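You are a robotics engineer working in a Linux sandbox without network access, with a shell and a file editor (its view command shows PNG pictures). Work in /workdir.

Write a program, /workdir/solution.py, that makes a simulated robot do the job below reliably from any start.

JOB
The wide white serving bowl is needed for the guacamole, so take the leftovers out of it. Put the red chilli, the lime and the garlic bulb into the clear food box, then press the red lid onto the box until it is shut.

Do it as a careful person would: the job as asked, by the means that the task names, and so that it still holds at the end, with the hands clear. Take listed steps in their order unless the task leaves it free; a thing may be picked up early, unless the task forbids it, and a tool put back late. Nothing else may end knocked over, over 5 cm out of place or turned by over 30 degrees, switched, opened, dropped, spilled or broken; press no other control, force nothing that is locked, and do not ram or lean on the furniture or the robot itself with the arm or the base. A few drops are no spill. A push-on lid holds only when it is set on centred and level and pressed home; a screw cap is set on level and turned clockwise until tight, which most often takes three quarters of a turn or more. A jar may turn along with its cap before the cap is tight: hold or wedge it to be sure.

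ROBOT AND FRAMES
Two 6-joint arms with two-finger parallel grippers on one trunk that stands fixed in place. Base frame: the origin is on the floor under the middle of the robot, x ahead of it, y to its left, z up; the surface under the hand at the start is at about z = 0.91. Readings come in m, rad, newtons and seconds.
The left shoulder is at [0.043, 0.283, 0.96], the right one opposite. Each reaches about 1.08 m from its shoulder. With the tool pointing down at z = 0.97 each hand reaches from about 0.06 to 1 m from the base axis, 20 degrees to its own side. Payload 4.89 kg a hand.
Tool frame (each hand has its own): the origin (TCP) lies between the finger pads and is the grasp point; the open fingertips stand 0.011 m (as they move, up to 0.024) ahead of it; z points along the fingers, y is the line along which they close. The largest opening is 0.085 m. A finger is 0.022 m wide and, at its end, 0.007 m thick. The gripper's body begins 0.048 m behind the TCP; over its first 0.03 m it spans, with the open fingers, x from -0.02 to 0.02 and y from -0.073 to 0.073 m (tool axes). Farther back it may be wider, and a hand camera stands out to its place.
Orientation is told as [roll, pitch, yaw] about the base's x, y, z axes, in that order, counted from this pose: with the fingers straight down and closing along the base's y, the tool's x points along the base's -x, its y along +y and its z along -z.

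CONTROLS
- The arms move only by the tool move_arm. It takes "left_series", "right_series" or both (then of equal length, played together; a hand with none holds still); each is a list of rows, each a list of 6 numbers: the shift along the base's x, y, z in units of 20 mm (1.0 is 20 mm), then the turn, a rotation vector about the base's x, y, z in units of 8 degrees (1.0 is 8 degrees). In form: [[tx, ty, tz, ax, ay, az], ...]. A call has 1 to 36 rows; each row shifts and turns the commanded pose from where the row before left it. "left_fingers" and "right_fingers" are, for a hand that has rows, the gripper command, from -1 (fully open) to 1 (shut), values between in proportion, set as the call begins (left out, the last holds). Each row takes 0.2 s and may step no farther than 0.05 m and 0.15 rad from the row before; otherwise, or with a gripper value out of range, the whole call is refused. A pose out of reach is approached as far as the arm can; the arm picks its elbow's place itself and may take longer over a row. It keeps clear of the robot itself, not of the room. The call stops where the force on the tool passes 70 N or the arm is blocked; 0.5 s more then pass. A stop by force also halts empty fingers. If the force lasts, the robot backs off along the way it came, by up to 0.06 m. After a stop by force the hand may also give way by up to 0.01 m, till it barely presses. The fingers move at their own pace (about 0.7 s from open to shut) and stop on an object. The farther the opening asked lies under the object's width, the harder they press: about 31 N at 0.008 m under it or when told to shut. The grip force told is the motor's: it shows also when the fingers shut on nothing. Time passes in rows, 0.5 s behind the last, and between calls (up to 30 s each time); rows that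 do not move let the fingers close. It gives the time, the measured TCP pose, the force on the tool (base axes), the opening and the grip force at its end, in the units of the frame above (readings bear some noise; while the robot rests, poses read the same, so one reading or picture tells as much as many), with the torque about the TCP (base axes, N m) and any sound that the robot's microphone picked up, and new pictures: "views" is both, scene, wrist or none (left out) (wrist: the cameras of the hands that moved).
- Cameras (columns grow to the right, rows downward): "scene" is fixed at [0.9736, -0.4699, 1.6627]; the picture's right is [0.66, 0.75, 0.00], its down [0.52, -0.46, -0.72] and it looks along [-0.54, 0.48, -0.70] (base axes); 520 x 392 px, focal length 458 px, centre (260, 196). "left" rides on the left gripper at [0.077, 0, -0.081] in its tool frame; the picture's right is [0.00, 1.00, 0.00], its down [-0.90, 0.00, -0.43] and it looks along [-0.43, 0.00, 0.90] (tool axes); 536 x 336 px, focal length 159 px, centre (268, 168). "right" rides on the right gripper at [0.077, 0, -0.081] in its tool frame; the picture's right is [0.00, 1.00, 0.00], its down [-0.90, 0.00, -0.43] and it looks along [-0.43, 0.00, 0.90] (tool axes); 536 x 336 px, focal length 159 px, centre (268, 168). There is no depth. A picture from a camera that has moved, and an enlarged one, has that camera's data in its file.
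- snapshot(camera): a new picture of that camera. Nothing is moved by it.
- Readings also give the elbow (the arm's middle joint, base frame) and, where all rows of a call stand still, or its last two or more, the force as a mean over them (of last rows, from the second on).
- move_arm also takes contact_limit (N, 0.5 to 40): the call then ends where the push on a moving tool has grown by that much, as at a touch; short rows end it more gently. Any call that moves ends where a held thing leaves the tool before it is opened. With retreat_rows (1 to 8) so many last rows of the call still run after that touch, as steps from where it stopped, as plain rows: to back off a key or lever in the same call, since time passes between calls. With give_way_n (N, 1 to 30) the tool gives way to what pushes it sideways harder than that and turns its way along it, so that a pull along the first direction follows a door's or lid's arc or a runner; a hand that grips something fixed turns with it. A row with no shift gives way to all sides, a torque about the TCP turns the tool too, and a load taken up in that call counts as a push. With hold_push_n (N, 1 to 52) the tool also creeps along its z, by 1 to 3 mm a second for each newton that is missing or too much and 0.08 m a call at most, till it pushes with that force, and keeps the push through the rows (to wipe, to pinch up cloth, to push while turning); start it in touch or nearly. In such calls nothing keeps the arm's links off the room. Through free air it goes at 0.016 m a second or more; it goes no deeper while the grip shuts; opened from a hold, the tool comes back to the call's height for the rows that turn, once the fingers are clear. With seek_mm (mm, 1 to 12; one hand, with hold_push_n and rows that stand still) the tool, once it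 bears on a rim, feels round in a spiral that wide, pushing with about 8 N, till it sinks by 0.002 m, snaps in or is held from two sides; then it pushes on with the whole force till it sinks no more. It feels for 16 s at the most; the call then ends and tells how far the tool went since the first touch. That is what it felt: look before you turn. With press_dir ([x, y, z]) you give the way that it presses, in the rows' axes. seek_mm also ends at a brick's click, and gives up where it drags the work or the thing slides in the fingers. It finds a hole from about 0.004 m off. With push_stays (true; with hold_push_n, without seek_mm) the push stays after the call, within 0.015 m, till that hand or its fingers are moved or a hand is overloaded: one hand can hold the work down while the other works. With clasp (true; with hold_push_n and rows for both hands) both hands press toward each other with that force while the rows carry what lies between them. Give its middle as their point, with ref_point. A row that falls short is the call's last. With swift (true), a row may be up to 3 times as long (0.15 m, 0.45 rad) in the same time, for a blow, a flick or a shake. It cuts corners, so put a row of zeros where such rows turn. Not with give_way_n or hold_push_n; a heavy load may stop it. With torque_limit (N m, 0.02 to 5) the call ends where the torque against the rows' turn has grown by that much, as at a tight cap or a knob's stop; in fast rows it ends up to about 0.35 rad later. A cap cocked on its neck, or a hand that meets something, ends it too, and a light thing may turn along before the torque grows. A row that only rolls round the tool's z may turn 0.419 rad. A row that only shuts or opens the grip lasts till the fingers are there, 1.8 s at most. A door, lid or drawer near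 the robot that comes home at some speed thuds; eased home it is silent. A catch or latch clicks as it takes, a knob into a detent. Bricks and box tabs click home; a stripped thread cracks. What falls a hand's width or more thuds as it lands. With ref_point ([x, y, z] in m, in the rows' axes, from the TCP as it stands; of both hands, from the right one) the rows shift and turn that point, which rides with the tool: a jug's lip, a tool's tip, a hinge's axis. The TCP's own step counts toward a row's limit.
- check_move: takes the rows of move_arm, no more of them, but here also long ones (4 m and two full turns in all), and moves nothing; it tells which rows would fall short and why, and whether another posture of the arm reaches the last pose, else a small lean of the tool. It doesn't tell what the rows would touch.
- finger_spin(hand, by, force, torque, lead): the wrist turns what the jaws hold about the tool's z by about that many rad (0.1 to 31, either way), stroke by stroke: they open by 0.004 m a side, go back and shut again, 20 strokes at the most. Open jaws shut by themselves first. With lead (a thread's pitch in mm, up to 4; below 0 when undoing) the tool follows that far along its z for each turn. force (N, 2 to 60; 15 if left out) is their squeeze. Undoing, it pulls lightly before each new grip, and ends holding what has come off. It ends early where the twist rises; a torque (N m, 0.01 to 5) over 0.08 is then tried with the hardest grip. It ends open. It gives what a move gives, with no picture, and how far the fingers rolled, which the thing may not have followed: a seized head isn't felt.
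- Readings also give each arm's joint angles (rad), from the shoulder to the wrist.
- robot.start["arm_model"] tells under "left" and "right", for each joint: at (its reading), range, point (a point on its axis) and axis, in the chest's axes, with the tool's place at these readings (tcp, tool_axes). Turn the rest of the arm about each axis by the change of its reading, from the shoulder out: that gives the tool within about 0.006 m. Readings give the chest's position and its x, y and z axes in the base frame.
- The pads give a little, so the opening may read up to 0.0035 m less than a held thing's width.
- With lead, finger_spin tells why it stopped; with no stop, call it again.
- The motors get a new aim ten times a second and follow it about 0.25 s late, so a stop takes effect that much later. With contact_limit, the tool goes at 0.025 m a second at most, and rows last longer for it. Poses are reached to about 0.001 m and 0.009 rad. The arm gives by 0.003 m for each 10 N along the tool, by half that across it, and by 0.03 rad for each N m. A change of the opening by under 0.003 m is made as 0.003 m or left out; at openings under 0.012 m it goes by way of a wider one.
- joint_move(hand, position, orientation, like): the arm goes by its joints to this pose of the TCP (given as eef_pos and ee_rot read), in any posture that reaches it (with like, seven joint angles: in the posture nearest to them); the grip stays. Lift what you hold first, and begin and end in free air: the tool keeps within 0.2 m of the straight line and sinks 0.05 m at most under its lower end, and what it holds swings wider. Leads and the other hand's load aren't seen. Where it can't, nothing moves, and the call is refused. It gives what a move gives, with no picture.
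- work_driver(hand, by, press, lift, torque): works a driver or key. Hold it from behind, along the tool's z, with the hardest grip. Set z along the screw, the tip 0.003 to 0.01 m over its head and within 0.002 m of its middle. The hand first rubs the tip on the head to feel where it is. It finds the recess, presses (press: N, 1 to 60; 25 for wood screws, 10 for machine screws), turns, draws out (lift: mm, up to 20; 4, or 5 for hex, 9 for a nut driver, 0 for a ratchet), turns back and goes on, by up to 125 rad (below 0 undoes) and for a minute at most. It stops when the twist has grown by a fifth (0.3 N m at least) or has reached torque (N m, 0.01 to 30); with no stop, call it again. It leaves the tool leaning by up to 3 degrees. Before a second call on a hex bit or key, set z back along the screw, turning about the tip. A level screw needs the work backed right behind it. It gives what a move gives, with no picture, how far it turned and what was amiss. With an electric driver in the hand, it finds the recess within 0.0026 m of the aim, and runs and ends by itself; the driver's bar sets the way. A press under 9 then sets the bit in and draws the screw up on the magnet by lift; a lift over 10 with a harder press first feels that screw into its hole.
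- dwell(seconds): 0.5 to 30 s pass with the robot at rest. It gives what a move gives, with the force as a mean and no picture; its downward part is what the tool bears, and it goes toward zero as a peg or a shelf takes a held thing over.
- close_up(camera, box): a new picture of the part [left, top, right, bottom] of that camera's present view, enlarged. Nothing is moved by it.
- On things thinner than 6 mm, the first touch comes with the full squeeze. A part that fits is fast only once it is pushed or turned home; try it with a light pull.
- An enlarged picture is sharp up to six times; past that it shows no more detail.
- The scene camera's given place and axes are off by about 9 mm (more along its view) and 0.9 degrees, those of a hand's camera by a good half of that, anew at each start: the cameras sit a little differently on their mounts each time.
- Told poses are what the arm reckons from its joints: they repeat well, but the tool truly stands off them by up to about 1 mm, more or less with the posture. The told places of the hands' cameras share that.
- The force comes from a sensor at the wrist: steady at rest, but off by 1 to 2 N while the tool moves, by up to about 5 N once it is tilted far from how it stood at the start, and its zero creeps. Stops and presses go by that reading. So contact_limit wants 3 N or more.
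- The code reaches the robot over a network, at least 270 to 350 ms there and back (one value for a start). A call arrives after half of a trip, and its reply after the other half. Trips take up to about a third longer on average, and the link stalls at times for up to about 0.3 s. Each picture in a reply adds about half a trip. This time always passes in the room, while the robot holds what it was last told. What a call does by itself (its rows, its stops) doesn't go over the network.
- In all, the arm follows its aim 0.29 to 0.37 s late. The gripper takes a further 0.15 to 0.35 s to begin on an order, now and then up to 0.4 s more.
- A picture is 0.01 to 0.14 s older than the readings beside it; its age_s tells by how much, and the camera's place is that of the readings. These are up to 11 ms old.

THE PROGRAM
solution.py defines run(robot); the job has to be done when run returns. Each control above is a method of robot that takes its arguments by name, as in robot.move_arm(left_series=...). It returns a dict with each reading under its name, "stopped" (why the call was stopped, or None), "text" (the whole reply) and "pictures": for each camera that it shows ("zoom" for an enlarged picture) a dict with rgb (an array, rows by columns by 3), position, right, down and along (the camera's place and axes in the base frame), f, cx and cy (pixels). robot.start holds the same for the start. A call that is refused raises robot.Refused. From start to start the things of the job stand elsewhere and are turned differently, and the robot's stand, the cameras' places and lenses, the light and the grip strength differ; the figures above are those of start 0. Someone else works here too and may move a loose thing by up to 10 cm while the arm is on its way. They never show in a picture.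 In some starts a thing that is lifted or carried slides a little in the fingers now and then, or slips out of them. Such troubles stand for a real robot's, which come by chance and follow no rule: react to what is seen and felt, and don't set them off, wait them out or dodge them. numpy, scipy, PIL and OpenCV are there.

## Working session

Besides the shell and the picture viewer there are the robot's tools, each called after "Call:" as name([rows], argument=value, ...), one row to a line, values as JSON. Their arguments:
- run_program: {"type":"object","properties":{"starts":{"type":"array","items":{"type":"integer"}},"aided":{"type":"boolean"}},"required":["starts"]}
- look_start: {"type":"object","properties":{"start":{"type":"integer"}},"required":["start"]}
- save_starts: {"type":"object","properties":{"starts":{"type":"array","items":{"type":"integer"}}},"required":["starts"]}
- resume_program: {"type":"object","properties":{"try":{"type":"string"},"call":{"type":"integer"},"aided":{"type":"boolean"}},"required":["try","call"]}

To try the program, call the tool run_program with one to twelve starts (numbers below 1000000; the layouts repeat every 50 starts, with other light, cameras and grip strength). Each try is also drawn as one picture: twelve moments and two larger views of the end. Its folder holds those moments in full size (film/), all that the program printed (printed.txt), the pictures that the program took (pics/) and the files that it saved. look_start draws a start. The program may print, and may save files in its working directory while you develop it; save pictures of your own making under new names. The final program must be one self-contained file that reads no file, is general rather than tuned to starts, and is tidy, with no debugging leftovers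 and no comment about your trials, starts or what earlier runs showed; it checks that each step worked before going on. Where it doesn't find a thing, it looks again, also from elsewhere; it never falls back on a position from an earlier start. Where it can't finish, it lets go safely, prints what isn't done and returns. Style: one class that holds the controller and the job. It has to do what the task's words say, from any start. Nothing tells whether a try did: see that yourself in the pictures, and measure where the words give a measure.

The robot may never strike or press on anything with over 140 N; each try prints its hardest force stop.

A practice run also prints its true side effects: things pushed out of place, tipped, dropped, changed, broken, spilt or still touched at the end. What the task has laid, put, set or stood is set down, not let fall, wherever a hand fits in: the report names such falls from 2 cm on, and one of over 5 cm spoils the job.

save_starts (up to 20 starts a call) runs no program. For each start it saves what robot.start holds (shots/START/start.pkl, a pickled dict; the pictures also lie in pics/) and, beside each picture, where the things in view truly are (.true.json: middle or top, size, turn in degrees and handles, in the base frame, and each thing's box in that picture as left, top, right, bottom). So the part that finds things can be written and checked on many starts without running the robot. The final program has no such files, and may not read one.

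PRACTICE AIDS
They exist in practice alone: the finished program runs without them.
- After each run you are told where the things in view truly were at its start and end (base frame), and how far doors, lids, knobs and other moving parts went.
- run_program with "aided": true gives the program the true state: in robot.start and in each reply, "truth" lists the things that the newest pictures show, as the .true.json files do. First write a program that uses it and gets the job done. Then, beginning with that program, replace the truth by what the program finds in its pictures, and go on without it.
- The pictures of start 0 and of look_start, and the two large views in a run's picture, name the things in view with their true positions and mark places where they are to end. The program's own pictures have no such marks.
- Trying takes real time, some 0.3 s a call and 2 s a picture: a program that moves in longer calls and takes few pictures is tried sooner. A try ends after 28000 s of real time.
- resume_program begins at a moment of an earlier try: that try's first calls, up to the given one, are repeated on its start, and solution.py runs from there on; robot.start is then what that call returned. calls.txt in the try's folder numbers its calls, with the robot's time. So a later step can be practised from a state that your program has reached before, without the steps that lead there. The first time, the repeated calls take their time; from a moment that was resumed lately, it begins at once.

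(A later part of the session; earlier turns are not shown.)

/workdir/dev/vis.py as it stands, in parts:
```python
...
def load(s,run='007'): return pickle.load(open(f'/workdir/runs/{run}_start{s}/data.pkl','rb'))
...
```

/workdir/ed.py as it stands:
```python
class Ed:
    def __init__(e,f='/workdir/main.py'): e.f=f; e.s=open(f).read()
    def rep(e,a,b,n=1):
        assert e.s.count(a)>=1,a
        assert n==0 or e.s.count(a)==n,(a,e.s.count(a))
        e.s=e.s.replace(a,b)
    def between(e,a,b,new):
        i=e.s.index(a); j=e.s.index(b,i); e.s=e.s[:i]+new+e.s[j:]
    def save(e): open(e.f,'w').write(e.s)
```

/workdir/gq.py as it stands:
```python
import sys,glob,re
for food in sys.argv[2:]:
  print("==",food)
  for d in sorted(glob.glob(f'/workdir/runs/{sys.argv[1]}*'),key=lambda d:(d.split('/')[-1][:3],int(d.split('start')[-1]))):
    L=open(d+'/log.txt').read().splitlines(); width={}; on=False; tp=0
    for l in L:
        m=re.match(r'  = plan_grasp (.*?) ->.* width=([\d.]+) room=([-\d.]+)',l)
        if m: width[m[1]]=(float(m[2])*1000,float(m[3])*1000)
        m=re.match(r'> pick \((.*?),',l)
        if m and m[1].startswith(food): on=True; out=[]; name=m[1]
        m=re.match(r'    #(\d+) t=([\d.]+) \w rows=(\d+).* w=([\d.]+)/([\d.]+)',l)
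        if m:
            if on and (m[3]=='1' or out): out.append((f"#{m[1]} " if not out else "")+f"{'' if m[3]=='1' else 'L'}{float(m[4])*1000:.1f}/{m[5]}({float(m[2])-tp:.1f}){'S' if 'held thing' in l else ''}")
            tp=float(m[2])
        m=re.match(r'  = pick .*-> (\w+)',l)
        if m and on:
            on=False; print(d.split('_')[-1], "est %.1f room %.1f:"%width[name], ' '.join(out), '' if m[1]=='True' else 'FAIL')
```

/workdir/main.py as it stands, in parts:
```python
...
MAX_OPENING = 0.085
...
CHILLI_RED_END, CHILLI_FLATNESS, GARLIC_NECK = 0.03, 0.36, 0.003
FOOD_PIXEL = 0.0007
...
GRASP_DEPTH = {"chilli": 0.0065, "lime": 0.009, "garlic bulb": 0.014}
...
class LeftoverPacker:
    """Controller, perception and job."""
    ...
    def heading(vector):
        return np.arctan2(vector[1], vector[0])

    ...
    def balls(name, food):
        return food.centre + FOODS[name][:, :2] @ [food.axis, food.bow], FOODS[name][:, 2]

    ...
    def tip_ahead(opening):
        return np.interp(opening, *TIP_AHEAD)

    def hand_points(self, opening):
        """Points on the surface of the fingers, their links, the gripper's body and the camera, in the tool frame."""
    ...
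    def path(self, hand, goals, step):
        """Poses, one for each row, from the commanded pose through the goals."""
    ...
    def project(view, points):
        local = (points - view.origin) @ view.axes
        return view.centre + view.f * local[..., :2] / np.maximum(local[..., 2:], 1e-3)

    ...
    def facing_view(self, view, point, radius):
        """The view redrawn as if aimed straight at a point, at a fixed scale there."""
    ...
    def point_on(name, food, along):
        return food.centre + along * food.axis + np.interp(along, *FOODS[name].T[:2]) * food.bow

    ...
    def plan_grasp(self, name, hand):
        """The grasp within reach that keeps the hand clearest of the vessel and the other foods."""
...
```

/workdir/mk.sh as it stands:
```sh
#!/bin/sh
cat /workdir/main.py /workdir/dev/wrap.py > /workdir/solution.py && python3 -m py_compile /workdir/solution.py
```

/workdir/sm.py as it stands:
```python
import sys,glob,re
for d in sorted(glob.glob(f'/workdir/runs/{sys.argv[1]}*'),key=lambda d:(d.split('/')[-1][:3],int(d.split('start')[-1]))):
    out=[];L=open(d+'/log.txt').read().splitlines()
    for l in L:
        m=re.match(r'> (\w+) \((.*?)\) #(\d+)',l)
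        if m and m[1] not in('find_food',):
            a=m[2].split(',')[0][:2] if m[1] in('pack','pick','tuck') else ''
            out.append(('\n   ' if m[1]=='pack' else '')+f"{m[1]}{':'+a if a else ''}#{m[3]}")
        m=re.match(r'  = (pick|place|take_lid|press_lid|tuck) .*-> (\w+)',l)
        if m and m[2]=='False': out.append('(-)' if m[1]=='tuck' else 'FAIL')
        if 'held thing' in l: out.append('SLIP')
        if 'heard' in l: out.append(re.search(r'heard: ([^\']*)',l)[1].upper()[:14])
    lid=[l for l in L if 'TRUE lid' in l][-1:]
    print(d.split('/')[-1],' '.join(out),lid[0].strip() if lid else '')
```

```bash
cd /workdir && cat > dev/graspcmp.py <<'EOF'
import sys,pickle,glob,importlib
sys.path.insert(0,'/workdir')
import numpy as np
start=pickle.load(open(sorted(glob.glob('/workdir/shots/*/start.pkl'))[0],'rb'))
mods=[importlib.import_module(m) for m in sys.argv[2:]]
for d in sorted(glob.glob(f'/workdir/runs/{sys.argv[1]}*')):
    tone,mount,dump=pickle.load(open(d+'/dump.pkl','rb'))
    foods={}; n0=None
    for name,a,k,out,n,things,truth in dump:
        if name=='spot':
            n0=n0 or n
            if n!=n0: break
            if out is not None: foods[a[0]]=out
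            th=things
    line=d.split('/')[-1]
    for m in mods:
        p=m.LeftoverPacker(type('R',(),{'start':start})); p.things=th; p.foods=foods
        line+=' ||'
        for f in foods:
            g=p.plan_grasp(f,'left')
            rel=np.degrees((p.heading(g.axes[:,1])-p.heading(foods['chilli'].axis))%np.pi)
            line+=f" {f[:2]} {g.room*1000:5.1f} r{rel:4.0f} t{np.degrees(np.arccos(-g.axes[2,2])):3.0f} o{g.opening*1000:3.0f}"
    print(line)
EOF
python3 dev/graspcmp.py 061 main_061 main
```

```text
061_start0 || ch  -9.5 r  90 t  0 o 33 li   0.9 r 105 t  0 o 79 ga   2.9 r  46 t  8 o 76 || ch  -9.6 r  90 t  0 o 33 li  -0.3 r 105 t  8 o 79 ga   2.9 r  46 t  8 o 76
061_start12 || ch  -9.6 r  90 t  0 o 27 li   1.5 r 104 t  0 o 68 ga   3.6 r  47 t  8 o 76 || ch  -9.6 r  90 t  0 o 27 li   0.5 r 104 t  8 o 68 ga   3.7 r  46 t 16 o 76
061_start15 || ch  -9.2 r  90 t  0 o 27 li   0.9 r 106 t  0 o 79 ga   2.0 r  35 t  8 o 76 || ch  -9.2 r  90 t  0 o 27 li  -0.3 r 105 t  8 o 79 ga   2.0 r  35 t  8 o 76
061_start16 || ch  -8.7 r  90 t  0 o 27 li   0.8 r 105 t  0 o 79 ga   2.6 r  45 t  8 o 76 || ch  -8.7 r  90 t  0 o 27 li  -1.3 r  30 t  8 o 77 ga   2.6 r  45 t  8 o 76
061_start19 || ch  -8.0 r  90 t  7 o 27 li   0.7 r 105 t  0 o 79 ga   4.9 r  47 t 28 o 76 || ch  -8.0 r  90 t  7 o 27 li  -1.3 r  45 t  0 o 79 ga   3.1 r  49 t  8 o 65
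061_start20 || ch  -9.0 r  90 t  0 o 27 li   1.0 r 106 t  0 o 79 ga   4.9 r  47 t 28 o 76 || ch  -9.2 r  90 t  0 o 27 li  -0.2 r 106 t  8 o 79 ga   4.2 r  47 t 28 o 76
061_start21 || ch  -2.4 r  90 t 15 o 27 li   1.2 r  29 t  8 o 77 ga  -0.3 r  35 t  0 o 76 || ch  -2.4 r  90 t 15 o 27 li  -0.8 r  29 t  0 o 77 ga  -0.3 r  35 t  0 o 76
061_start22 || ch  -9.9 r  90 t  0 o 27 li   1.0 r 105 tnan o 79 ga   4.2 r  46 t 16 o 76 || ch  -9.9 r  90 t  0 o 27 li  -1.0 r  45 t  0 o 79 ga   5.0 r  46 t 28 o 76
061_start23 || ch  -9.3 r  90 t  0 o 27 li   0.5 r 105 t  0 o 79 ga   4.9 r  46 t 28 o 76 || ch  -9.3 r  90 t  0 o 27 li  -0.7 r 105 t  8 o 79 ga   4.6 r  46 t 28 o 76
061_start24 || ch  -9.3 r  90 t  0 o 27 li   1.9 r 104 t  0 o 68 ga   4.9 r  46 t 28 o 76 || ch  -9.4 r  90 t  0 o 27 li   0.8 r 104 t  8 o 68 ga   3.4 r  47 t 16 o 76
061_start25 || ch  -9.5 r  90 t  0 o 27 li   0.7 r 104 t  0 o 79 ga   4.7 r  53 t 28 o 76 || ch  -9.5 r  90 t  0 o 27 li  -1.3 r  44 t  0 o 79 ga   3.0 r  41 t  8 o 76
061_start26 || ch -10.0 r  90 t  0 o 27 li   1.0 r 105 t  8 o 79 ga   3.7 r  46 t  8 o 76 || ch -10.0 r  90 t  0 o 27 li  -1.7 r  45 t  0 o 79 ga   4.8 r  45 t 28 o 76/workdir/dev/graspcmp.py:22: RuntimeWarning: invalid value encountered in arccos
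  line+=f" {f[:2]} {g.room*1000:5.1f} r{rel:4.0f} t{np.degrees(np.arccos(-g.axes[2,2])):3.0f} o{g.opening*1000:3.0f}"
```

```bash
cd /workdir && cat > dev/over.py <<'EOF'
import sys,pickle,glob
sys.path.insert(0,'/workdir')
import numpy as np, cv2
from main import *
start=pickle.load(open(sorted(glob.glob('/workdir/shots/*/start.pkl'))[0],'rb'))
d='/workdir/runs/'+sys.argv[1]
tone,mount,dump=pickle.load(open(d+'/dump.pkl','rb'))
p=LeftoverPacker(type('R',(),{'start':start})); p.tone=tone
foods={}; n0=None; views=[]
for name,a,k,out,n,things,truth in dump:
    if name=='spot':
        n0=n0 or n
        if n==n0 and out is not None: foods[a[0]]=out; th=things; v0=a[1]
        elif n!=n0 and a[0].startswith('garl'): views=[v0,a[1]]; break
p.things=th; p.foods=foods
g=p.plan_grasp('garlic bulb','left')
tiles=[]
for v in views:
    fv=p.facing_view(v,foods['garlic bulb'].centre*0.5+0.5*foods['chilli'].centre,0.08)
    im=cv2.resize(fv.rgb,None,fx=3,fy=3,interpolation=cv2.INTER_CUBIC)
    for nm,f in foods.items():
        for c,r in zip(*p.balls(nm,f)):
            px=p.project(fv,c)*3; cv2.circle(im,tuple(int(x) for x in px),int(r/FOOD_PIXEL*3),(0,0,255),1)
    for o,col in ((g.opening,(0,255,0)),(g.width,(0,0,0))):
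        pts=p.hand_points(o); pts=pts[pts[:,2]>p.tip_ahead(o)-0.002]@g.axes.T+g.position
        for px in p.project(fv,pts)*3: cv2.circle(im,tuple(int(x) for x in px),3,col,-1)
    tiles.append(im)
cv2.imwrite('/workdir/v/over.png',np.hstack(tiles)[...,::-1])
EOF
python3 dev/over.py 061_start0
```

```text
(no output)
```

View /workdir/v/over.png

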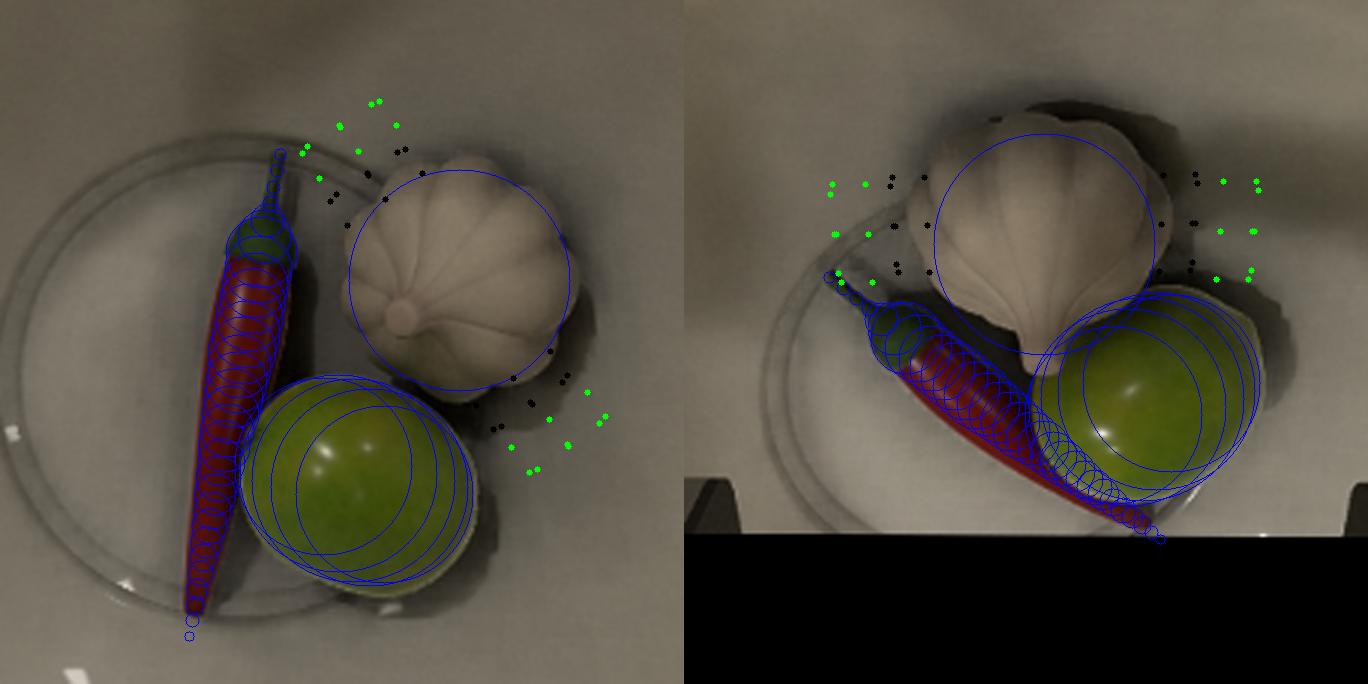

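```bash
cd /workdir && python3 - <<'EOF'
from ed import Ed
e=Ed()
e.rep('''CHILLI_RED_END, CHILLI_FLATNESS, GARLIC_NECK = 0.03, 0.36, 0.003
''','''CHILLI_RED_END, CHILLI_FLATNESS = 0.03, 0.36
# How much more room the fingers leave round each food than its balls take.
BERTH = {"chilli": 0.003, "lime": 0.0, "garlic bulb": 0.003}
''')
e.rep('''radius - GARLIC_NECK * (name == "garlic bulb"))''','''radius - BERTH[name])''')
e.rep('''            holds = [*product((0.004, 0.012, 0.019, 0.026), (GRASP_DEPTH[name],), (0.01, 0.016))]
''','''            holds = [*product((0.004, 0.012, 0.019, 0.026), (0,), (0.01, 0.016))]
''')
e.rep('''            holds = [*product((0,), (GRASP_DEPTH[name],), (0.013, 0.024))]
''','''            holds = [*product((0,), (0, -0.0035, 0.0035), (0.013, 0.024))]
''')
e.rep('''            for along, depth, spare in holds:
                position = self.point_on(name, food, along) - (self.tip_ahead(width) - depth) * axes[:, 2]
                score, opening = 0.1 * spare - 0.08 * abs(along - 0.024) - awkward, min(width + spare, MAX_OPENING)
''','''            for along, aside, spare in holds:
                position = self.point_on(name, food, along) + axes @ (aside, 0, GRASP_DEPTH[name] - self.tip_ahead(width))
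                score, opening = 0.1 * spare - 0.08 * abs(along - 0.024) - 0.3 * abs(aside) - awkward, min(width + spare, MAX_OPENING)
''')
e.save()
EOF
time python3 dev/graspcmp.py 061 main 2>/dev/null; python3 dev/over.py 061_start0
```

```text
061_start0 || ch  -9.6 r  90 t  0 o 33 li  -1.3 r 120 t  8 o 77 ga   3.0 r  45 t 16 o 76
061_start12 || ch  -9.6 r  90 t  0 o 27 li  -2.5 r 119 t  8 o 77 ga   3.8 r  45 t 28 o 76
061_start15 || ch  -9.2 r  90 t  0 o 27 li  -2.0 r  31 t  8 o 77 ga   2.0 r  35 t  8 o 76
061_start16 || ch  -8.7 r  90 t  0 o 27 li  -2.0 r  30 t  8 o 77 ga   2.4 r  45 t  8 o 76
061_start19 || ch  -8.0 r  90 t  7 o 27 li  -1.5 r 120 t  8 o 77 ga   1.8 r  34 t  8 o 76
061_start20 || ch  -9.2 r  90 t  0 o 27 li  -1.1 r 121 t  8 o 77 ga   2.2 r  34 t  8 o 76
061_start21 || ch  -2.4 r  90 t 15 o 27 li  -1.7 r  29 t  8 o 77 ga   1.9 r  35 t  0 o 76
061_start22 || ch  -9.9 r  90 t  0 o 27 li  -0.3 r  30 t  8 o 66 ga   1.7 r  33 t  8 o 76
061_start23 || ch  -9.3 r  90 t  0 o 27 li  -2.7 r 120 t  8 o 77 ga   1.9 r  33 t  8 o 76
061_start24 || ch  -9.4 r  90 t  0 o 27 li  -1.1 r 120 t  8 o 77 ga   1.9 r  33 t  8 o 76
061_start25 || ch  -9.5 r  90 t  0 o 27 li  -0.5 r  29 t  8 o 66 ga   2.4 r  41 t  0 o 76
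061_start26 || ch -10.0 r  90 t  0 o 27 li  -2.7 r 120 t  8 o 77 ga   2.5 r  46 t  8 o 65
real	2m22.781s
user	2m22.425s
sys	0m0.196s
```

View /workdir/v/over.png

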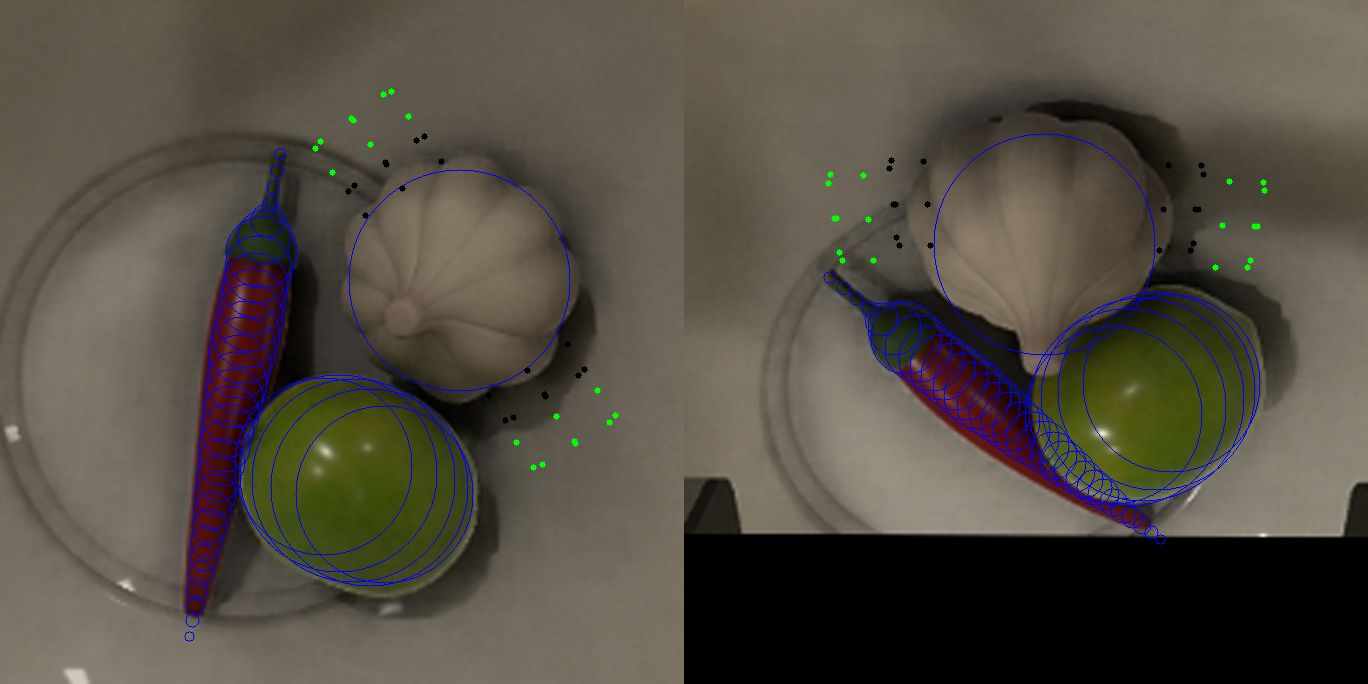

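```bash
cd /workdir && ./mk.sh
```

```text
(no output)
```

Call:
run_program(starts=[27,28,29,30,31,32,33,34,35,36,37,38], aided=true)

```text
start 27: the program ran to its end; ended at 368 s after 156 calls; force stops 0; side effects: none; picture: runs/062_start27/film.png
truly, at the start (base frame, m): chilli middle [0.644, 0.204, 0.928], turned -108.0 degrees; food box middle [0.673, -0.005, 0.94], turned 165.0 degrees; lime middle [0.615, 0.227, 0.941], turned -34.0 degrees; garlic bulb middle [0.595, 0.183, 0.948], turned -41.0 degrees; serving bowl middle [0.64, 0.2, 0.96], turned -90.0 degrees; potato masher middle [0.66, 0.57, 0.94], turned -90.0 degrees
truly, at the end (base frame, m): chilli middle [0.672, -0.035, 0.924], turned -14.0 degrees; food box middle [0.675, -0.009, 0.94], turned 162.0 degrees; lime middle [0.705, -0.012, 0.939], turned 81.0 degrees; garlic bulb middle [0.653, 0.003, 0.94], turned 171.0 degrees; potato masher middle [0.66, 0.57, 0.94], turned -90.0 degrees; fork middle [0.74, 0.57, 0.921], turned -90.0 degrees
sim time 367.9 calls 156

start 28: the program ran to its end; ended at 313 s after 134 calls; force stops 0; side effects: none; picture: runs/062_start28/film.png
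truly, at the start (base frame, m): chilli middle [0.694, 0.204, 0.928], turned -108.0 degrees; food box middle [0.492, -0.069, 0.94], turned 172.0 degrees; lime middle [0.665, 0.227, 0.941], turned -34.0 degrees; garlic bulb middle [0.645, 0.183, 0.948], turned -41.0 degrees; lid middle [0.63, -0.398, 0.918], turned -90.0 degrees
truly, at the end (base frame, m): chilli middle [0.489, -0.092, 0.921], turned 176.0 degrees; food box middle [0.492, -0.068, 0.94], turned 173.0 degrees; lime middle [0.461, -0.059, 0.938], turned 81.0 degrees; garlic bulb middle [0.519, -0.064, 0.94], turned -103.0 degrees; potato masher middle [0.71, 0.57, 0.94], turned -90.0 degrees
truly, parts that move: fourth worktop cupboard drawer slides from 0 (shut) to 340 (open) mm: 0 at the start, 0 to 0 on the way, 0 at the end; third worktop cupboard drawer slides from 0 (shut) to 340 (open) mm: 0 at the start, 0 to 0 on the way, 0 at the end
sim time 312.8 calls 134

start 29: the program ran to its end; ended at 366 s after 152 calls; force stops 0; side effects: none; picture: runs/062_start29/film.png
truly, at the start (base frame, m): chilli middle [0.644, 0.154, 0.928], turned -108.0 degrees; food box middle [0.709, -0.114, 0.94], turned 145.0 degrees; lime middle [0.615, 0.177, 0.941], turned -34.0 degrees; garlic bulb middle [0.595, 0.133, 0.948], turned -41.0 degrees; lid middle [0.507, -0.26, 0.918], turned -90.0 degrees; serving bowl middle [0.64, 0.15, 0.96], turned -90.0 degrees
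truly, at the end (base frame, m): chilli middle [0.684, -0.126, 0.921], turned 146.0 degrees; food box middle [0.701, -0.108, 0.94], turned 146.0 degrees; lime middle [0.682, -0.088, 0.938], turned 56.0 degrees; garlic bulb middle [0.725, -0.118, 0.94], turned -140.0 degrees; potato masher middle [0.66, 0.52, 0.94], turned -90.0 degrees; fork middle [0.74, 0.52, 0.921], turned -90.0 degrees
sim time 365.4 calls 152

start 30: the program ran to its end; ended at 326 s after 140 calls; force stops 0; side effects: none; picture: runs/062_start30/film.png
truly, at the start (base frame, m): chilli middle [0.644, 0.204, 0.928], turned -108.0 degrees; food box middle [0.706, -0.027, 0.94], turned -101.0 degrees; lime middle [0.615, 0.227, 0.941], turned -34.0 degrees; garlic bulb middle [0.595, 0.183, 0.948], turned -41.0 degrees; serving bowl middle [0.64, 0.2, 0.96], turned -90.0 degrees; lid middle [0.58, -0.283, 0.918], turned -90.0 degrees
truly, at the end (base frame, m): chilli middle [0.725, -0.033, 0.923], turned -100.0 degrees; food box middle [0.704, -0.027, 0.94], turned -102.0 degrees; lime middle [0.685, -0.061, 0.938], turned -63.0 degrees; garlic bulb middle [0.705, -0.007, 0.943], turned -34.0 degrees; potato masher middle [0.66, 0.57, 0.94], turned -90.0 degrees; fork middle [0.74, 0.57, 0.921], turned -90.0 degrees
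sim time 325.4 calls 140

start 31: the program ran to its end; ended at 323 s after 140 calls; force stops 0; side effects: none; picture: runs/062_start31/film.png
truly, at the start (base frame, m): chilli middle [0.744, 0.204, 0.928], turned -108.0 degrees; food box middle [0.709, -0.062, 0.94], turned -40.0 degrees; lime middle [0.715, 0.227, 0.941], turned -34.0 degrees; garlic bulb middle [0.695, 0.183, 0.948], turned -41.0 degrees; lid middle [0.521, -0.21, 0.918], turned -90.0 degrees; serving bowl middle [0.74, 0.2, 0.96], turned -90.0 degrees
truly, at the end (base frame, m): chilli middle [0.735, -0.049, 0.922], turned -39.0 degrees; food box middle [0.718, -0.067, 0.94], turned -39.0 degrees; lime middle [0.734, -0.087, 0.938], turned 45.0 degrees; garlic bulb middle [0.697, -0.053, 0.942], turned 42.0 degrees; potato masher middle [0.76, 0.57, 0.94], turned -90.0 degrees
truly, parts that move: third worktop cupboard drawer slides from 0 (shut) to 340 (open) mm: 0 at the start, 0 to 0 on the way, 0 at the end; fourth worktop cupboard drawer slides from 0 (shut) to 340 (open) mm: 0 at the start, 0 to 0 on the way, 0 at the end
sim time 322.4 calls 140

start 32: the program ran to its end; ended at 285 s after 125 calls; force stops 0; side effects: none; picture: runs/062_start32/film.png
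truly, at the start (base frame, m): chilli middle [0.694, 0.204, 0.928], turned -108.0 degrees; food box middle [0.625, -0.175, 0.94], turned 147.0 degrees; lime middle [0.665, 0.227, 0.941], turned -34.0 degrees; garlic bulb middle [0.645, 0.183, 0.948], turned -41.0 degrees; lid middle [0.63, -0.383, 0.918], turned -90.0 degrees; black phone middle [0.828, -0.254, 0.914], turned -85.0 degrees; serving bowl middle [0.69, 0.2, 0.96], turned -90.0 degrees
truly, at the end (base frame, m): chilli middle [0.633, -0.158, 0.921], turned -28.0 degrees; food box middle [0.626, -0.175, 0.94], turned 147.0 degrees; lime middle [0.654, -0.195, 0.94], turned 40.0 degrees; garlic bulb middle [0.586, -0.151, 0.944], turned -136.0 degrees; potato masher middle [0.71, 0.57, 0.94], turned -90.0 degrees
truly, parts that move: fourth worktop cupboard drawer slides from 0 (shut) to 340 (open) mm: 0 at the start, 0 to 0 on the way, 0 at the end; third worktop cupboard drawer slides from 0 (shut) to 340 (open) mm: 0 at the start, 0 to 0 on the way, 0 at the end
sim time 284.4 calls 125

start 33: the program ran to its end; ended at 333 s after 142 calls; force stops 0; side effects: none; picture: runs/062_start33/film.png
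truly, at the start (base frame, m): chilli middle [0.694, 0.204, 0.928], turned -108.0 degrees; food box middle [0.645, -0.028, 0.94], turned 7.0 degrees; lime middle [0.665, 0.227, 0.941], turned -34.0 degrees; garlic bulb middle [0.645, 0.183, 0.948], turned -41.0 degrees; lid middle [0.494, -0.21, 0.918], turned -90.0 degrees; serving bowl middle [0.69, 0.2, 0.96], turned -90.0 degrees; black phone middle [0.828, -0.254, 0.914], turned -85.0 degrees
truly, at the end (base frame, m): chilli middle [0.634, -0.055, 0.923], turned -173.0 degrees; food box middle [0.634, -0.03, 0.94], turned 10.0 degrees; lime middle [0.608, -0.029, 0.938], turned 92.0 degrees; garlic bulb middle [0.659, -0.02, 0.94], turned -99.0 degrees; potato masher middle [0.71, 0.57, 0.94], turned -90.0 degrees
sim time 333.0 calls 142

start 34: the program ran to its end; ended at 423 s after 170 calls; force stops 0; side effects: none; picture: runs/062_start34/film.png
truly, at the start (base frame, m): chilli middle [0.644, 0.254, 0.928], turned -108.0 degrees; food box middle [0.479, -0.146, 0.94], turned 70.0 degrees; lime middle [0.615, 0.277, 0.941], turned -34.0 degrees; garlic bulb middle [0.595, 0.233, 0.948], turned -41.0 degrees; serving bowl middle [0.64, 0.25, 0.96], turned -90.0 degrees; lid middle [0.627, -0.16, 0.918], turned -90.0 degrees
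truly, at the end (base frame, m): chilli middle [0.501, -0.157, 0.921], turned -105.0 degrees; food box middle [0.478, -0.15, 0.94], turned 70.0 degrees; lime middle [0.462, -0.178, 0.938], turned 2.0 degrees; garlic bulb middle [0.488, -0.113, 0.941], turned -12.0 degrees; potato masher middle [0.66, 0.62, 0.94], turned -90.0 degrees; fork middle [0.74, 0.62, 0.921], turned -90.0 degrees; serving bowl middle [0.64, 0.25, 0.96], turned -90.0 degrees
sim time 423.1 calls 170

start 35: the program ran to its end; ended at 316 s after 134 calls; force stops 0; side effects: none; picture: runs/062_start35/film.png
truly, at the start (base frame, m): chilli middle [0.744, 0.254, 0.928], turned -108.0 degrees; food box middle [0.659, -0.156, 0.94], turned -3.0 degrees; lime middle [0.715, 0.277, 0.941], turned -34.0 degrees; garlic bulb middle [0.695, 0.233, 0.948], turned -41.0 degrees; lid middle [0.509, -0.16, 0.918], turned -90.0 degrees; serving bowl middle [0.74, 0.25, 0.96], turned -90.0 degrees
truly, at the end (base frame, m): chilli middle [0.656, -0.178, 0.923], turned -176.0 degrees; food box middle [0.654, -0.156, 0.94], turned -3.0 degrees; lime middle [0.626, -0.149, 0.938], turned 95.0 degrees; garlic bulb middle [0.675, -0.151, 0.94], turned -128.0 degrees; potato masher middle [0.76, 0.62, 0.94], turned -90.0 degrees
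truly, parts that move: fourth worktop cupboard drawer slides from 0 (shut) to 340 (open) mm: 0 at the start, 0 to 0 on the way, 0 at the end; third worktop cupboard drawer slides from 0 (shut) to 340 (open) mm: 0 at the start, 0 to 0 on the way, 0 at the end
sim time 315.8 calls 134

start 36: the program ran to its end; ended at 359 s after 139 calls; force stops 0; side effects: none; picture: runs/062_start36/film.png
truly, at the start (base frame, m): chilli middle [0.694, 0.204, 0.928], turned -108.0 degrees; food box middle [0.722, -0.152, 0.94], turned 96.0 degrees; lime middle [0.665, 0.227, 0.941], turned -34.0 degrees; garlic bulb middle [0.645, 0.183, 0.948], turned -41.0 degrees; lid middle [0.63, -0.373, 0.918], turned -90.0 degrees
truly, at the end (base frame, m): chilli middle [0.746, -0.154, 0.923], turned -81.0 degrees; food box middle [0.723, -0.158, 0.94], turned 96.0 degrees; lime middle [0.72, -0.189, 0.938], turned -154.0 degrees; garlic bulb middle [0.716, -0.136, 0.945], turned -15.0 degrees; potato masher middle [0.71, 0.57, 0.94], turned -90.0 degrees
truly, parts that move: fourth worktop cupboard drawer slides from 0 (shut) to 340 (open) mm: 0 at the start, 0 to 0 on the way, 0 at the end; third worktop cupboard drawer slides from 0 (shut) to 340 (open) mm: 0 at the start, 0 to 0 on the way, 0 at the end
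sim time 359.0 calls 139

start 37: the program ran to its end; ended at 300 s after 133 calls; force stops 0; side effects: none; picture: runs/062_start37/film.png
truly, at the start (base frame, m): chilli middle [0.694, 0.154, 0.928], turned -108.0 degrees; food box middle [0.509, -0.086, 0.94], turned 20.0 degrees; lime middle [0.665, 0.177, 0.941], turned -34.0 degrees; garlic bulb middle [0.645, 0.133, 0.948], turned -41.0 degrees; lid middle [0.71, -0.26, 0.918], turned -90.0 degrees; serving bowl middle [0.69, 0.15, 0.96], turned -90.0 degrees; black phone middle [0.828, -0.304, 0.914], turned -85.0 degrees
truly, at the end (base frame, m): chilli middle [0.521, -0.105, 0.921], turned -155.0 degrees; food box middle [0.51, -0.086, 0.94], turned 20.0 degrees; lime middle [0.473, -0.091, 0.941], turned -74.0 degrees; garlic bulb middle [0.548, -0.075, 0.943], turned 72.0 degrees; potato masher middle [0.71, 0.52, 0.94], turned -90.0 degrees
sim time 299.8 calls 133

start 38: the program ran to its end; ended at 447 s after 195 calls; force stops 0; side effects: none; picture: runs/062_start38/film.png
truly, at the start (base frame, m): chilli middle [0.694, 0.254, 0.928], turned -108.0 degrees; food box middle [0.468, -0.132, 0.94], turned 97.0 degrees; lime middle [0.665, 0.277, 0.941], turned -34.0 degrees; garlic bulb middle [0.645, 0.233, 0.948], turned -41.0 degrees; lid middle [0.63, -0.216, 0.918], turned -90.0 degrees; serving bowl middle [0.69, 0.25, 0.96], turned -90.0 degrees
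truly, at the end (base frame, m): chilli middle [0.492, -0.123, 0.921], turned -79.0 degrees; food box middle [0.47, -0.13, 0.94], turned 98.0 degrees; lime middle [0.467, -0.166, 0.937], turned 48.0 degrees; garlic bulb middle [0.461, -0.1, 0.94], turned -8.0 degrees; potato masher middle [0.71, 0.62, 0.94], turned -90.0 degrees
sim time 446.6 calls 195
```

```bash
cd /workdir && python3 sm.py 062 && python3 gq.py 062 garlic | cut -c1-170 | head -40
```

```text
062_start27 
   pack:ch#9 set_aside#12 pick:ga#12 set_aside#28 pick:ga#28 pick:ch#43 place#51 tuck:ch#64 tuck:ch#72 (-) 
   pack:li#72 pick:li#75 place#83 tuck:li#96 
   pack:ga#104 pick:ga#107 place#115 take_lid#131 lay_lid#137 nudge_lid#145 press_lid#152 SNAP TRUE lid ([0.675, -0.009, 0.969], -17.0, 0)
062_start28 
   pack:ch#9 set_aside#12 pick:ga#12 pick:ch#28 place#36 tuck:ch#49 tuck:ch#57 (-) 
   pack:li#57 pick:li#60 place#68 tuck:li#81 tuck:li#89 (-) 
   pack:ga#89 pick:ga#92 place#100 take_lid#116 lay_lid#122 press_lid#130 SNAP TRUE lid ([0.492, -0.068, 0.969], -7.0, 0)
062_start29 
   pack:ch#9 set_aside#13 pick:ga#13 FAIL set_aside#18 pick:ga#18 FAIL set_aside#23 pick:ga#23 pick:ch#38 place#46 tuck:ch#59 tuck:ch#67 (-) 
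   pack:li#67 pick:li#70 place#78 tuck:li#91 
   pack:ga#99 pick:ga#102 place#110 take_lid#126 lay_lid#132 SLIP take_lid#135 lay_lid#141 press_lid#148 SNAP TRUE lid ([0.701, -0.108, 0.969], -34.0, 0)
062_start30 
   pack:ch#9 set_aside#12 pick:ga#12 set_aside#28 pick:li#28 pick:ch#43 place#51 tuck:ch#64 (-) 
   pack:li#64 pick:li#67 place#75 tuck:li#88 (-) 
   pack:ga#88 pick:ga#91 FAIL pick:ga#98 place#106 take_lid#122 lay_lid#128 press_lid#136 SNAP TRUE lid ([0.704, -0.027, 0.969], -102.0, 0)
062_start31 
   pack:ch#9 set_aside#12 pick:ga#12 pick:ch#28 place#36 tuck:ch#49 tuck:ch#57 (-) 
   pack:li#57 pick:li#60 place#68 tuck:li#81 
   pack:ga#89 pick:ga#92 place#100 take_lid#116 lay_lid#122 nudge_lid#129 press_lid#136 SNAP TRUE lid ([0.718, -0.067, 0.969], -39.0, 0)
062_start32 
   pack:ch#9 set_aside#12 pick:ga#12 pick:ch#28 place#36 tuck:ch#49 (-) 
   pack:li#49 pick:li#52 place#60 tuck:li#73 tuck:li#81 (-) 
   pack:ga#81 pick:ga#84 place#92 take_lid#108 lay_lid#114 press_lid#121 SNAP TRUE lid ([0.626, -0.175, 0.969], -34.0, 0)
062_start33 
   pack:ch#9 set_aside#12 pick:ga#12 pick:ch#28 place#36 tuck:ch#49 tuck:ch#57 (-) 
   pack:li#57 pick:li#60 place#68 tuck:li#81 
   pack:ga#89 pick:ga#92 place#100 take_lid#116 lay_lid#122 SLIP take_lid#125 lay_lid#131 press_lid#138 SNAP TRUE lid ([0.634, -0.03, 0.969], -169.0, 0)
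062_start34 
   pack:ch#9 set_aside#12 pick:ga#12 set_aside#27 pick:li#27 set_aside#43 pick:ga#43 pick:ch#58 place#66 tuck:ch#79 tuck:ch#87 (-) 
   pack:li#87 pick:li#90 place#98 tuck:li#111 
   pack:ga#119 pick:ga#122 place#130 take_lid#146 lay_lid#152 nudge_lid#159 press_lid#166 SNAP TRUE lid ([0.478, -0.15, 0.969], -110.0, 0)
062_start35 
   pack:ch#9 set_aside#12 pick:ga#12 pick:ch#28 place#36 tuck:ch#49 tuck:ch#57 (-) 
   pack:li#57 pick:li#60 place#68 tuck:li#81 
   pack:ga#89 pick:ga#92 place#100 take_lid#116 lay_lid#122 press_lid#130 SNAP TRUE lid ([0.654, -0.156, 0.969], -3.0, 0)
062_start36 
   pack:ch#9 set_aside#12 pick:ga#12 pick:ch#28 place#36 tuck:ch#49 tuck:ch#59 (-) 
   pack:li#59 pick:li#62 place#70 tuck:li#84 
   pack:ga#94 pick:ga#97 place#105 take_lid#121 lay_lid#127 press_lid#135 SNAP TRUE lid ([0.723, -0.158, 0.969], -84.0, 0)
062_start37 
   pack:ch#9 set_aside#13 pick:ga#13 pick:ch#28 place#36 tuck:ch#49 tuck:ch#57 (-) 
   pack:li#57 pick:li#60 place#68 tuck:li#81 tuck:li#89 (-) 
   pack:ga#89 pick:ga#92 place#100 take_lid#116 lay_lid#122 press_lid#129 SNAP TRUE lid ([0.51, -0.086, 0.969], -160.0, 0)
062_start38 
   pack:ch#9 set_aside#12 pick:ga#12 set_aside#27 pick:li#27 pick:ch#43 FAIL set_aside#48 pick:ga#48 pick:ch#63 FAIL pick:ch#68 FAIL pick:ch#73 FAIL pick:ch#78 FAIL pick:ch#83 place#91 tuck:ch#104 (-) 
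   pack:li#104 pick:li#107 place#115 tuck:li#128 tuck:li#136 (-) 
   pack:ga#136 pick:ga#139 place#147 take_lid#163 lay_lid#169 nudge_lid#177 nudge_lid#184 press_lid#191 SNAP TRUE lid ([0.47, -0.13, 0.969], -81.0, 0)
== garlic
start27 est 52.0 room 1.2: #18 58.4/0.0(1.6) 58.4/0.1(1.2) 56.8/14.1(2.2) L56.8/13.7(2.7) 
start27 est 52.0 room 5.1: #33 57.6/0.0(1.5) 57.6/0.0(1.2) 55.5/11.5(1.6) L55.5/11.4(2.8) 
start27 est 52.0 room 5.1: #112 57.6/0.0(1.6) 57.6/0.0(1.1) 56.8/14.2(2.2) L56.4/13.5(2.8) 
start28 est 52.0 room 2.9: #18 58.4/0.2(1.7) 58.4/0.0(1.2) 56.0/12.5(1.6) L56.0/12.8(2.8) 
start28 est 52.0 room 5.0: #97 58.4/0.1(1.6) 58.4/0.4(1.2) 56.4/13.1(1.4) L56.4/13.1(2.8) 
start29 est 52.0 room 2.2:  FAIL
start29 est 52.0 room 2.3:  FAIL
start29 est 52.0 room 2.9: #28 58.4/0.1(1.5) 58.4/0.3(1.2) 55.7/13.5(1.6) L55.7/13.3(2.7) 
start29 est 52.0 room 4.8: #107 58.0/0.0(1.5) 58.0/0.1(1.2) 55.9/13.3(2.3) L55.9/12.9(2.7) 
start30 est 52.0 room 2.9: #18 58.2/0.0(1.4) 58.2/0.1(1.1) 56.0/22.9(2.1) L56.0/22.3(2.8) 
start30 est 52.0 room 4.9:  FAIL
start30 est 52.0 room 5.4: #103 57.9/0.1(1.7) 57.9/0.0(1.1) 56.0/22.6(1.5) L56.0/22.3(2.7) 
start31 est 52.0 room 2.2: #18 58.3/0.0(1.6) 58.3/0.1(1.1) 56.1/27.1(2.1) L56.1/26.9(2.7) 
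start31 est 52.0 room 4.5: #97 58.3/0.1(1.5) 58.3/0.0(1.2) 56.7/34.4(1.5) L56.7/34.6(2.8) 
start32 est 52.0 room 3.0: #18 58.8/0.4(1.5) 58.4/0.6(1.1) 55.6/12.2(1.5) L55.6/11.7(2.6) 
start32 est 52.0 room 4.4: #89 58.0/0.1(1.5) 58.0/0.0(1.1) 56.4/12.7(2.2) L56.4/12.0(2.7) 
start33 est 52.0 room 1.8: #18 58.5/0.1(1.9) 58.5/0.0(1.2) 55.9/15.8(1.9) L55.9/15.8(3.0) 
start33 est 52.0 room 4.9: #97 58.5/0.0(1.7) 58.5/0.0(1.2) 55.9/13.1(2.3) L55.9/12.5(2.8) 
start34 est 52.0 room 3.4: #17 58.3/0.0(1.9) 58.3/0.0(1.3) 55.9/24.8(2.3) L55.9/25.1(2.9) 
start34 est 52.0 room 3.1: #48 58.3/0.1(1.7) 58.3/0.0(1.2) 55.9/24.8(1.7) L55.9/25.1(2.9) 
start34 est 52.0 room 5.3: #127 58.3/0.0(1.7) 58.3/0.1(1.3) 56.7/25.2(2.3) L56.7/25.5(2.9) 
start35 est 52.0 room 2.3: #17 58.5/0.1(1.5) 58.5/0.0(1.2) 55.9/19.7(1.6) L55.9/20.1(2.9) 
start35 est 52.0 room 3.9: #97 58.0/0.1(1.6) 58.0/0.0(1.2) 55.9/19.0(1.5) L55.9/18.8(2.8) 
start36 est 52.0 room 2.2: #18 58.3/0.0(1.9) 58.3/0.0(1.2) 55.6/15.0(1.8) L55.6/14.9(2.9) 
start36 est 52.0 room 5.0: #102 58.0/0.1(1.9) 58.0/0.0(1.4) 56.9/18.7(1.6) L56.9/18.1(2.9) 
start37 est 52.0 room 2.3: #18 58.4/0.1(1.5) 58.4/0.1(1.2) 56.0/23.8(1.6) L56.0/24.1(2.8) 
start37 est 52.0 room 4.9: #97 58.4/0.0(1.6) 58.4/0.0(1.2) 56.0/19.8(1.7) L56.0/19.2(2.7) 
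start38 est 52.0 room 3.1: #17 58.4/0.2(1.6) 58.4/0.0(1.2) 55.6/18.8(2.3) L55.6/18.3(2.8) 
start38 est 52.0 room 4.0: #53 58.8/0.2(1.5) 58.8/0.0(1.3) 55.2/18.3(2.2) L55.2/18.4(2.8) 
start38 est 52.0 room 5.1: #144 58.4/0.1(1.7) 58.4/0.0(1.2) 56.4/23.3(1.8) L56.4/24.0(2.8) 
```

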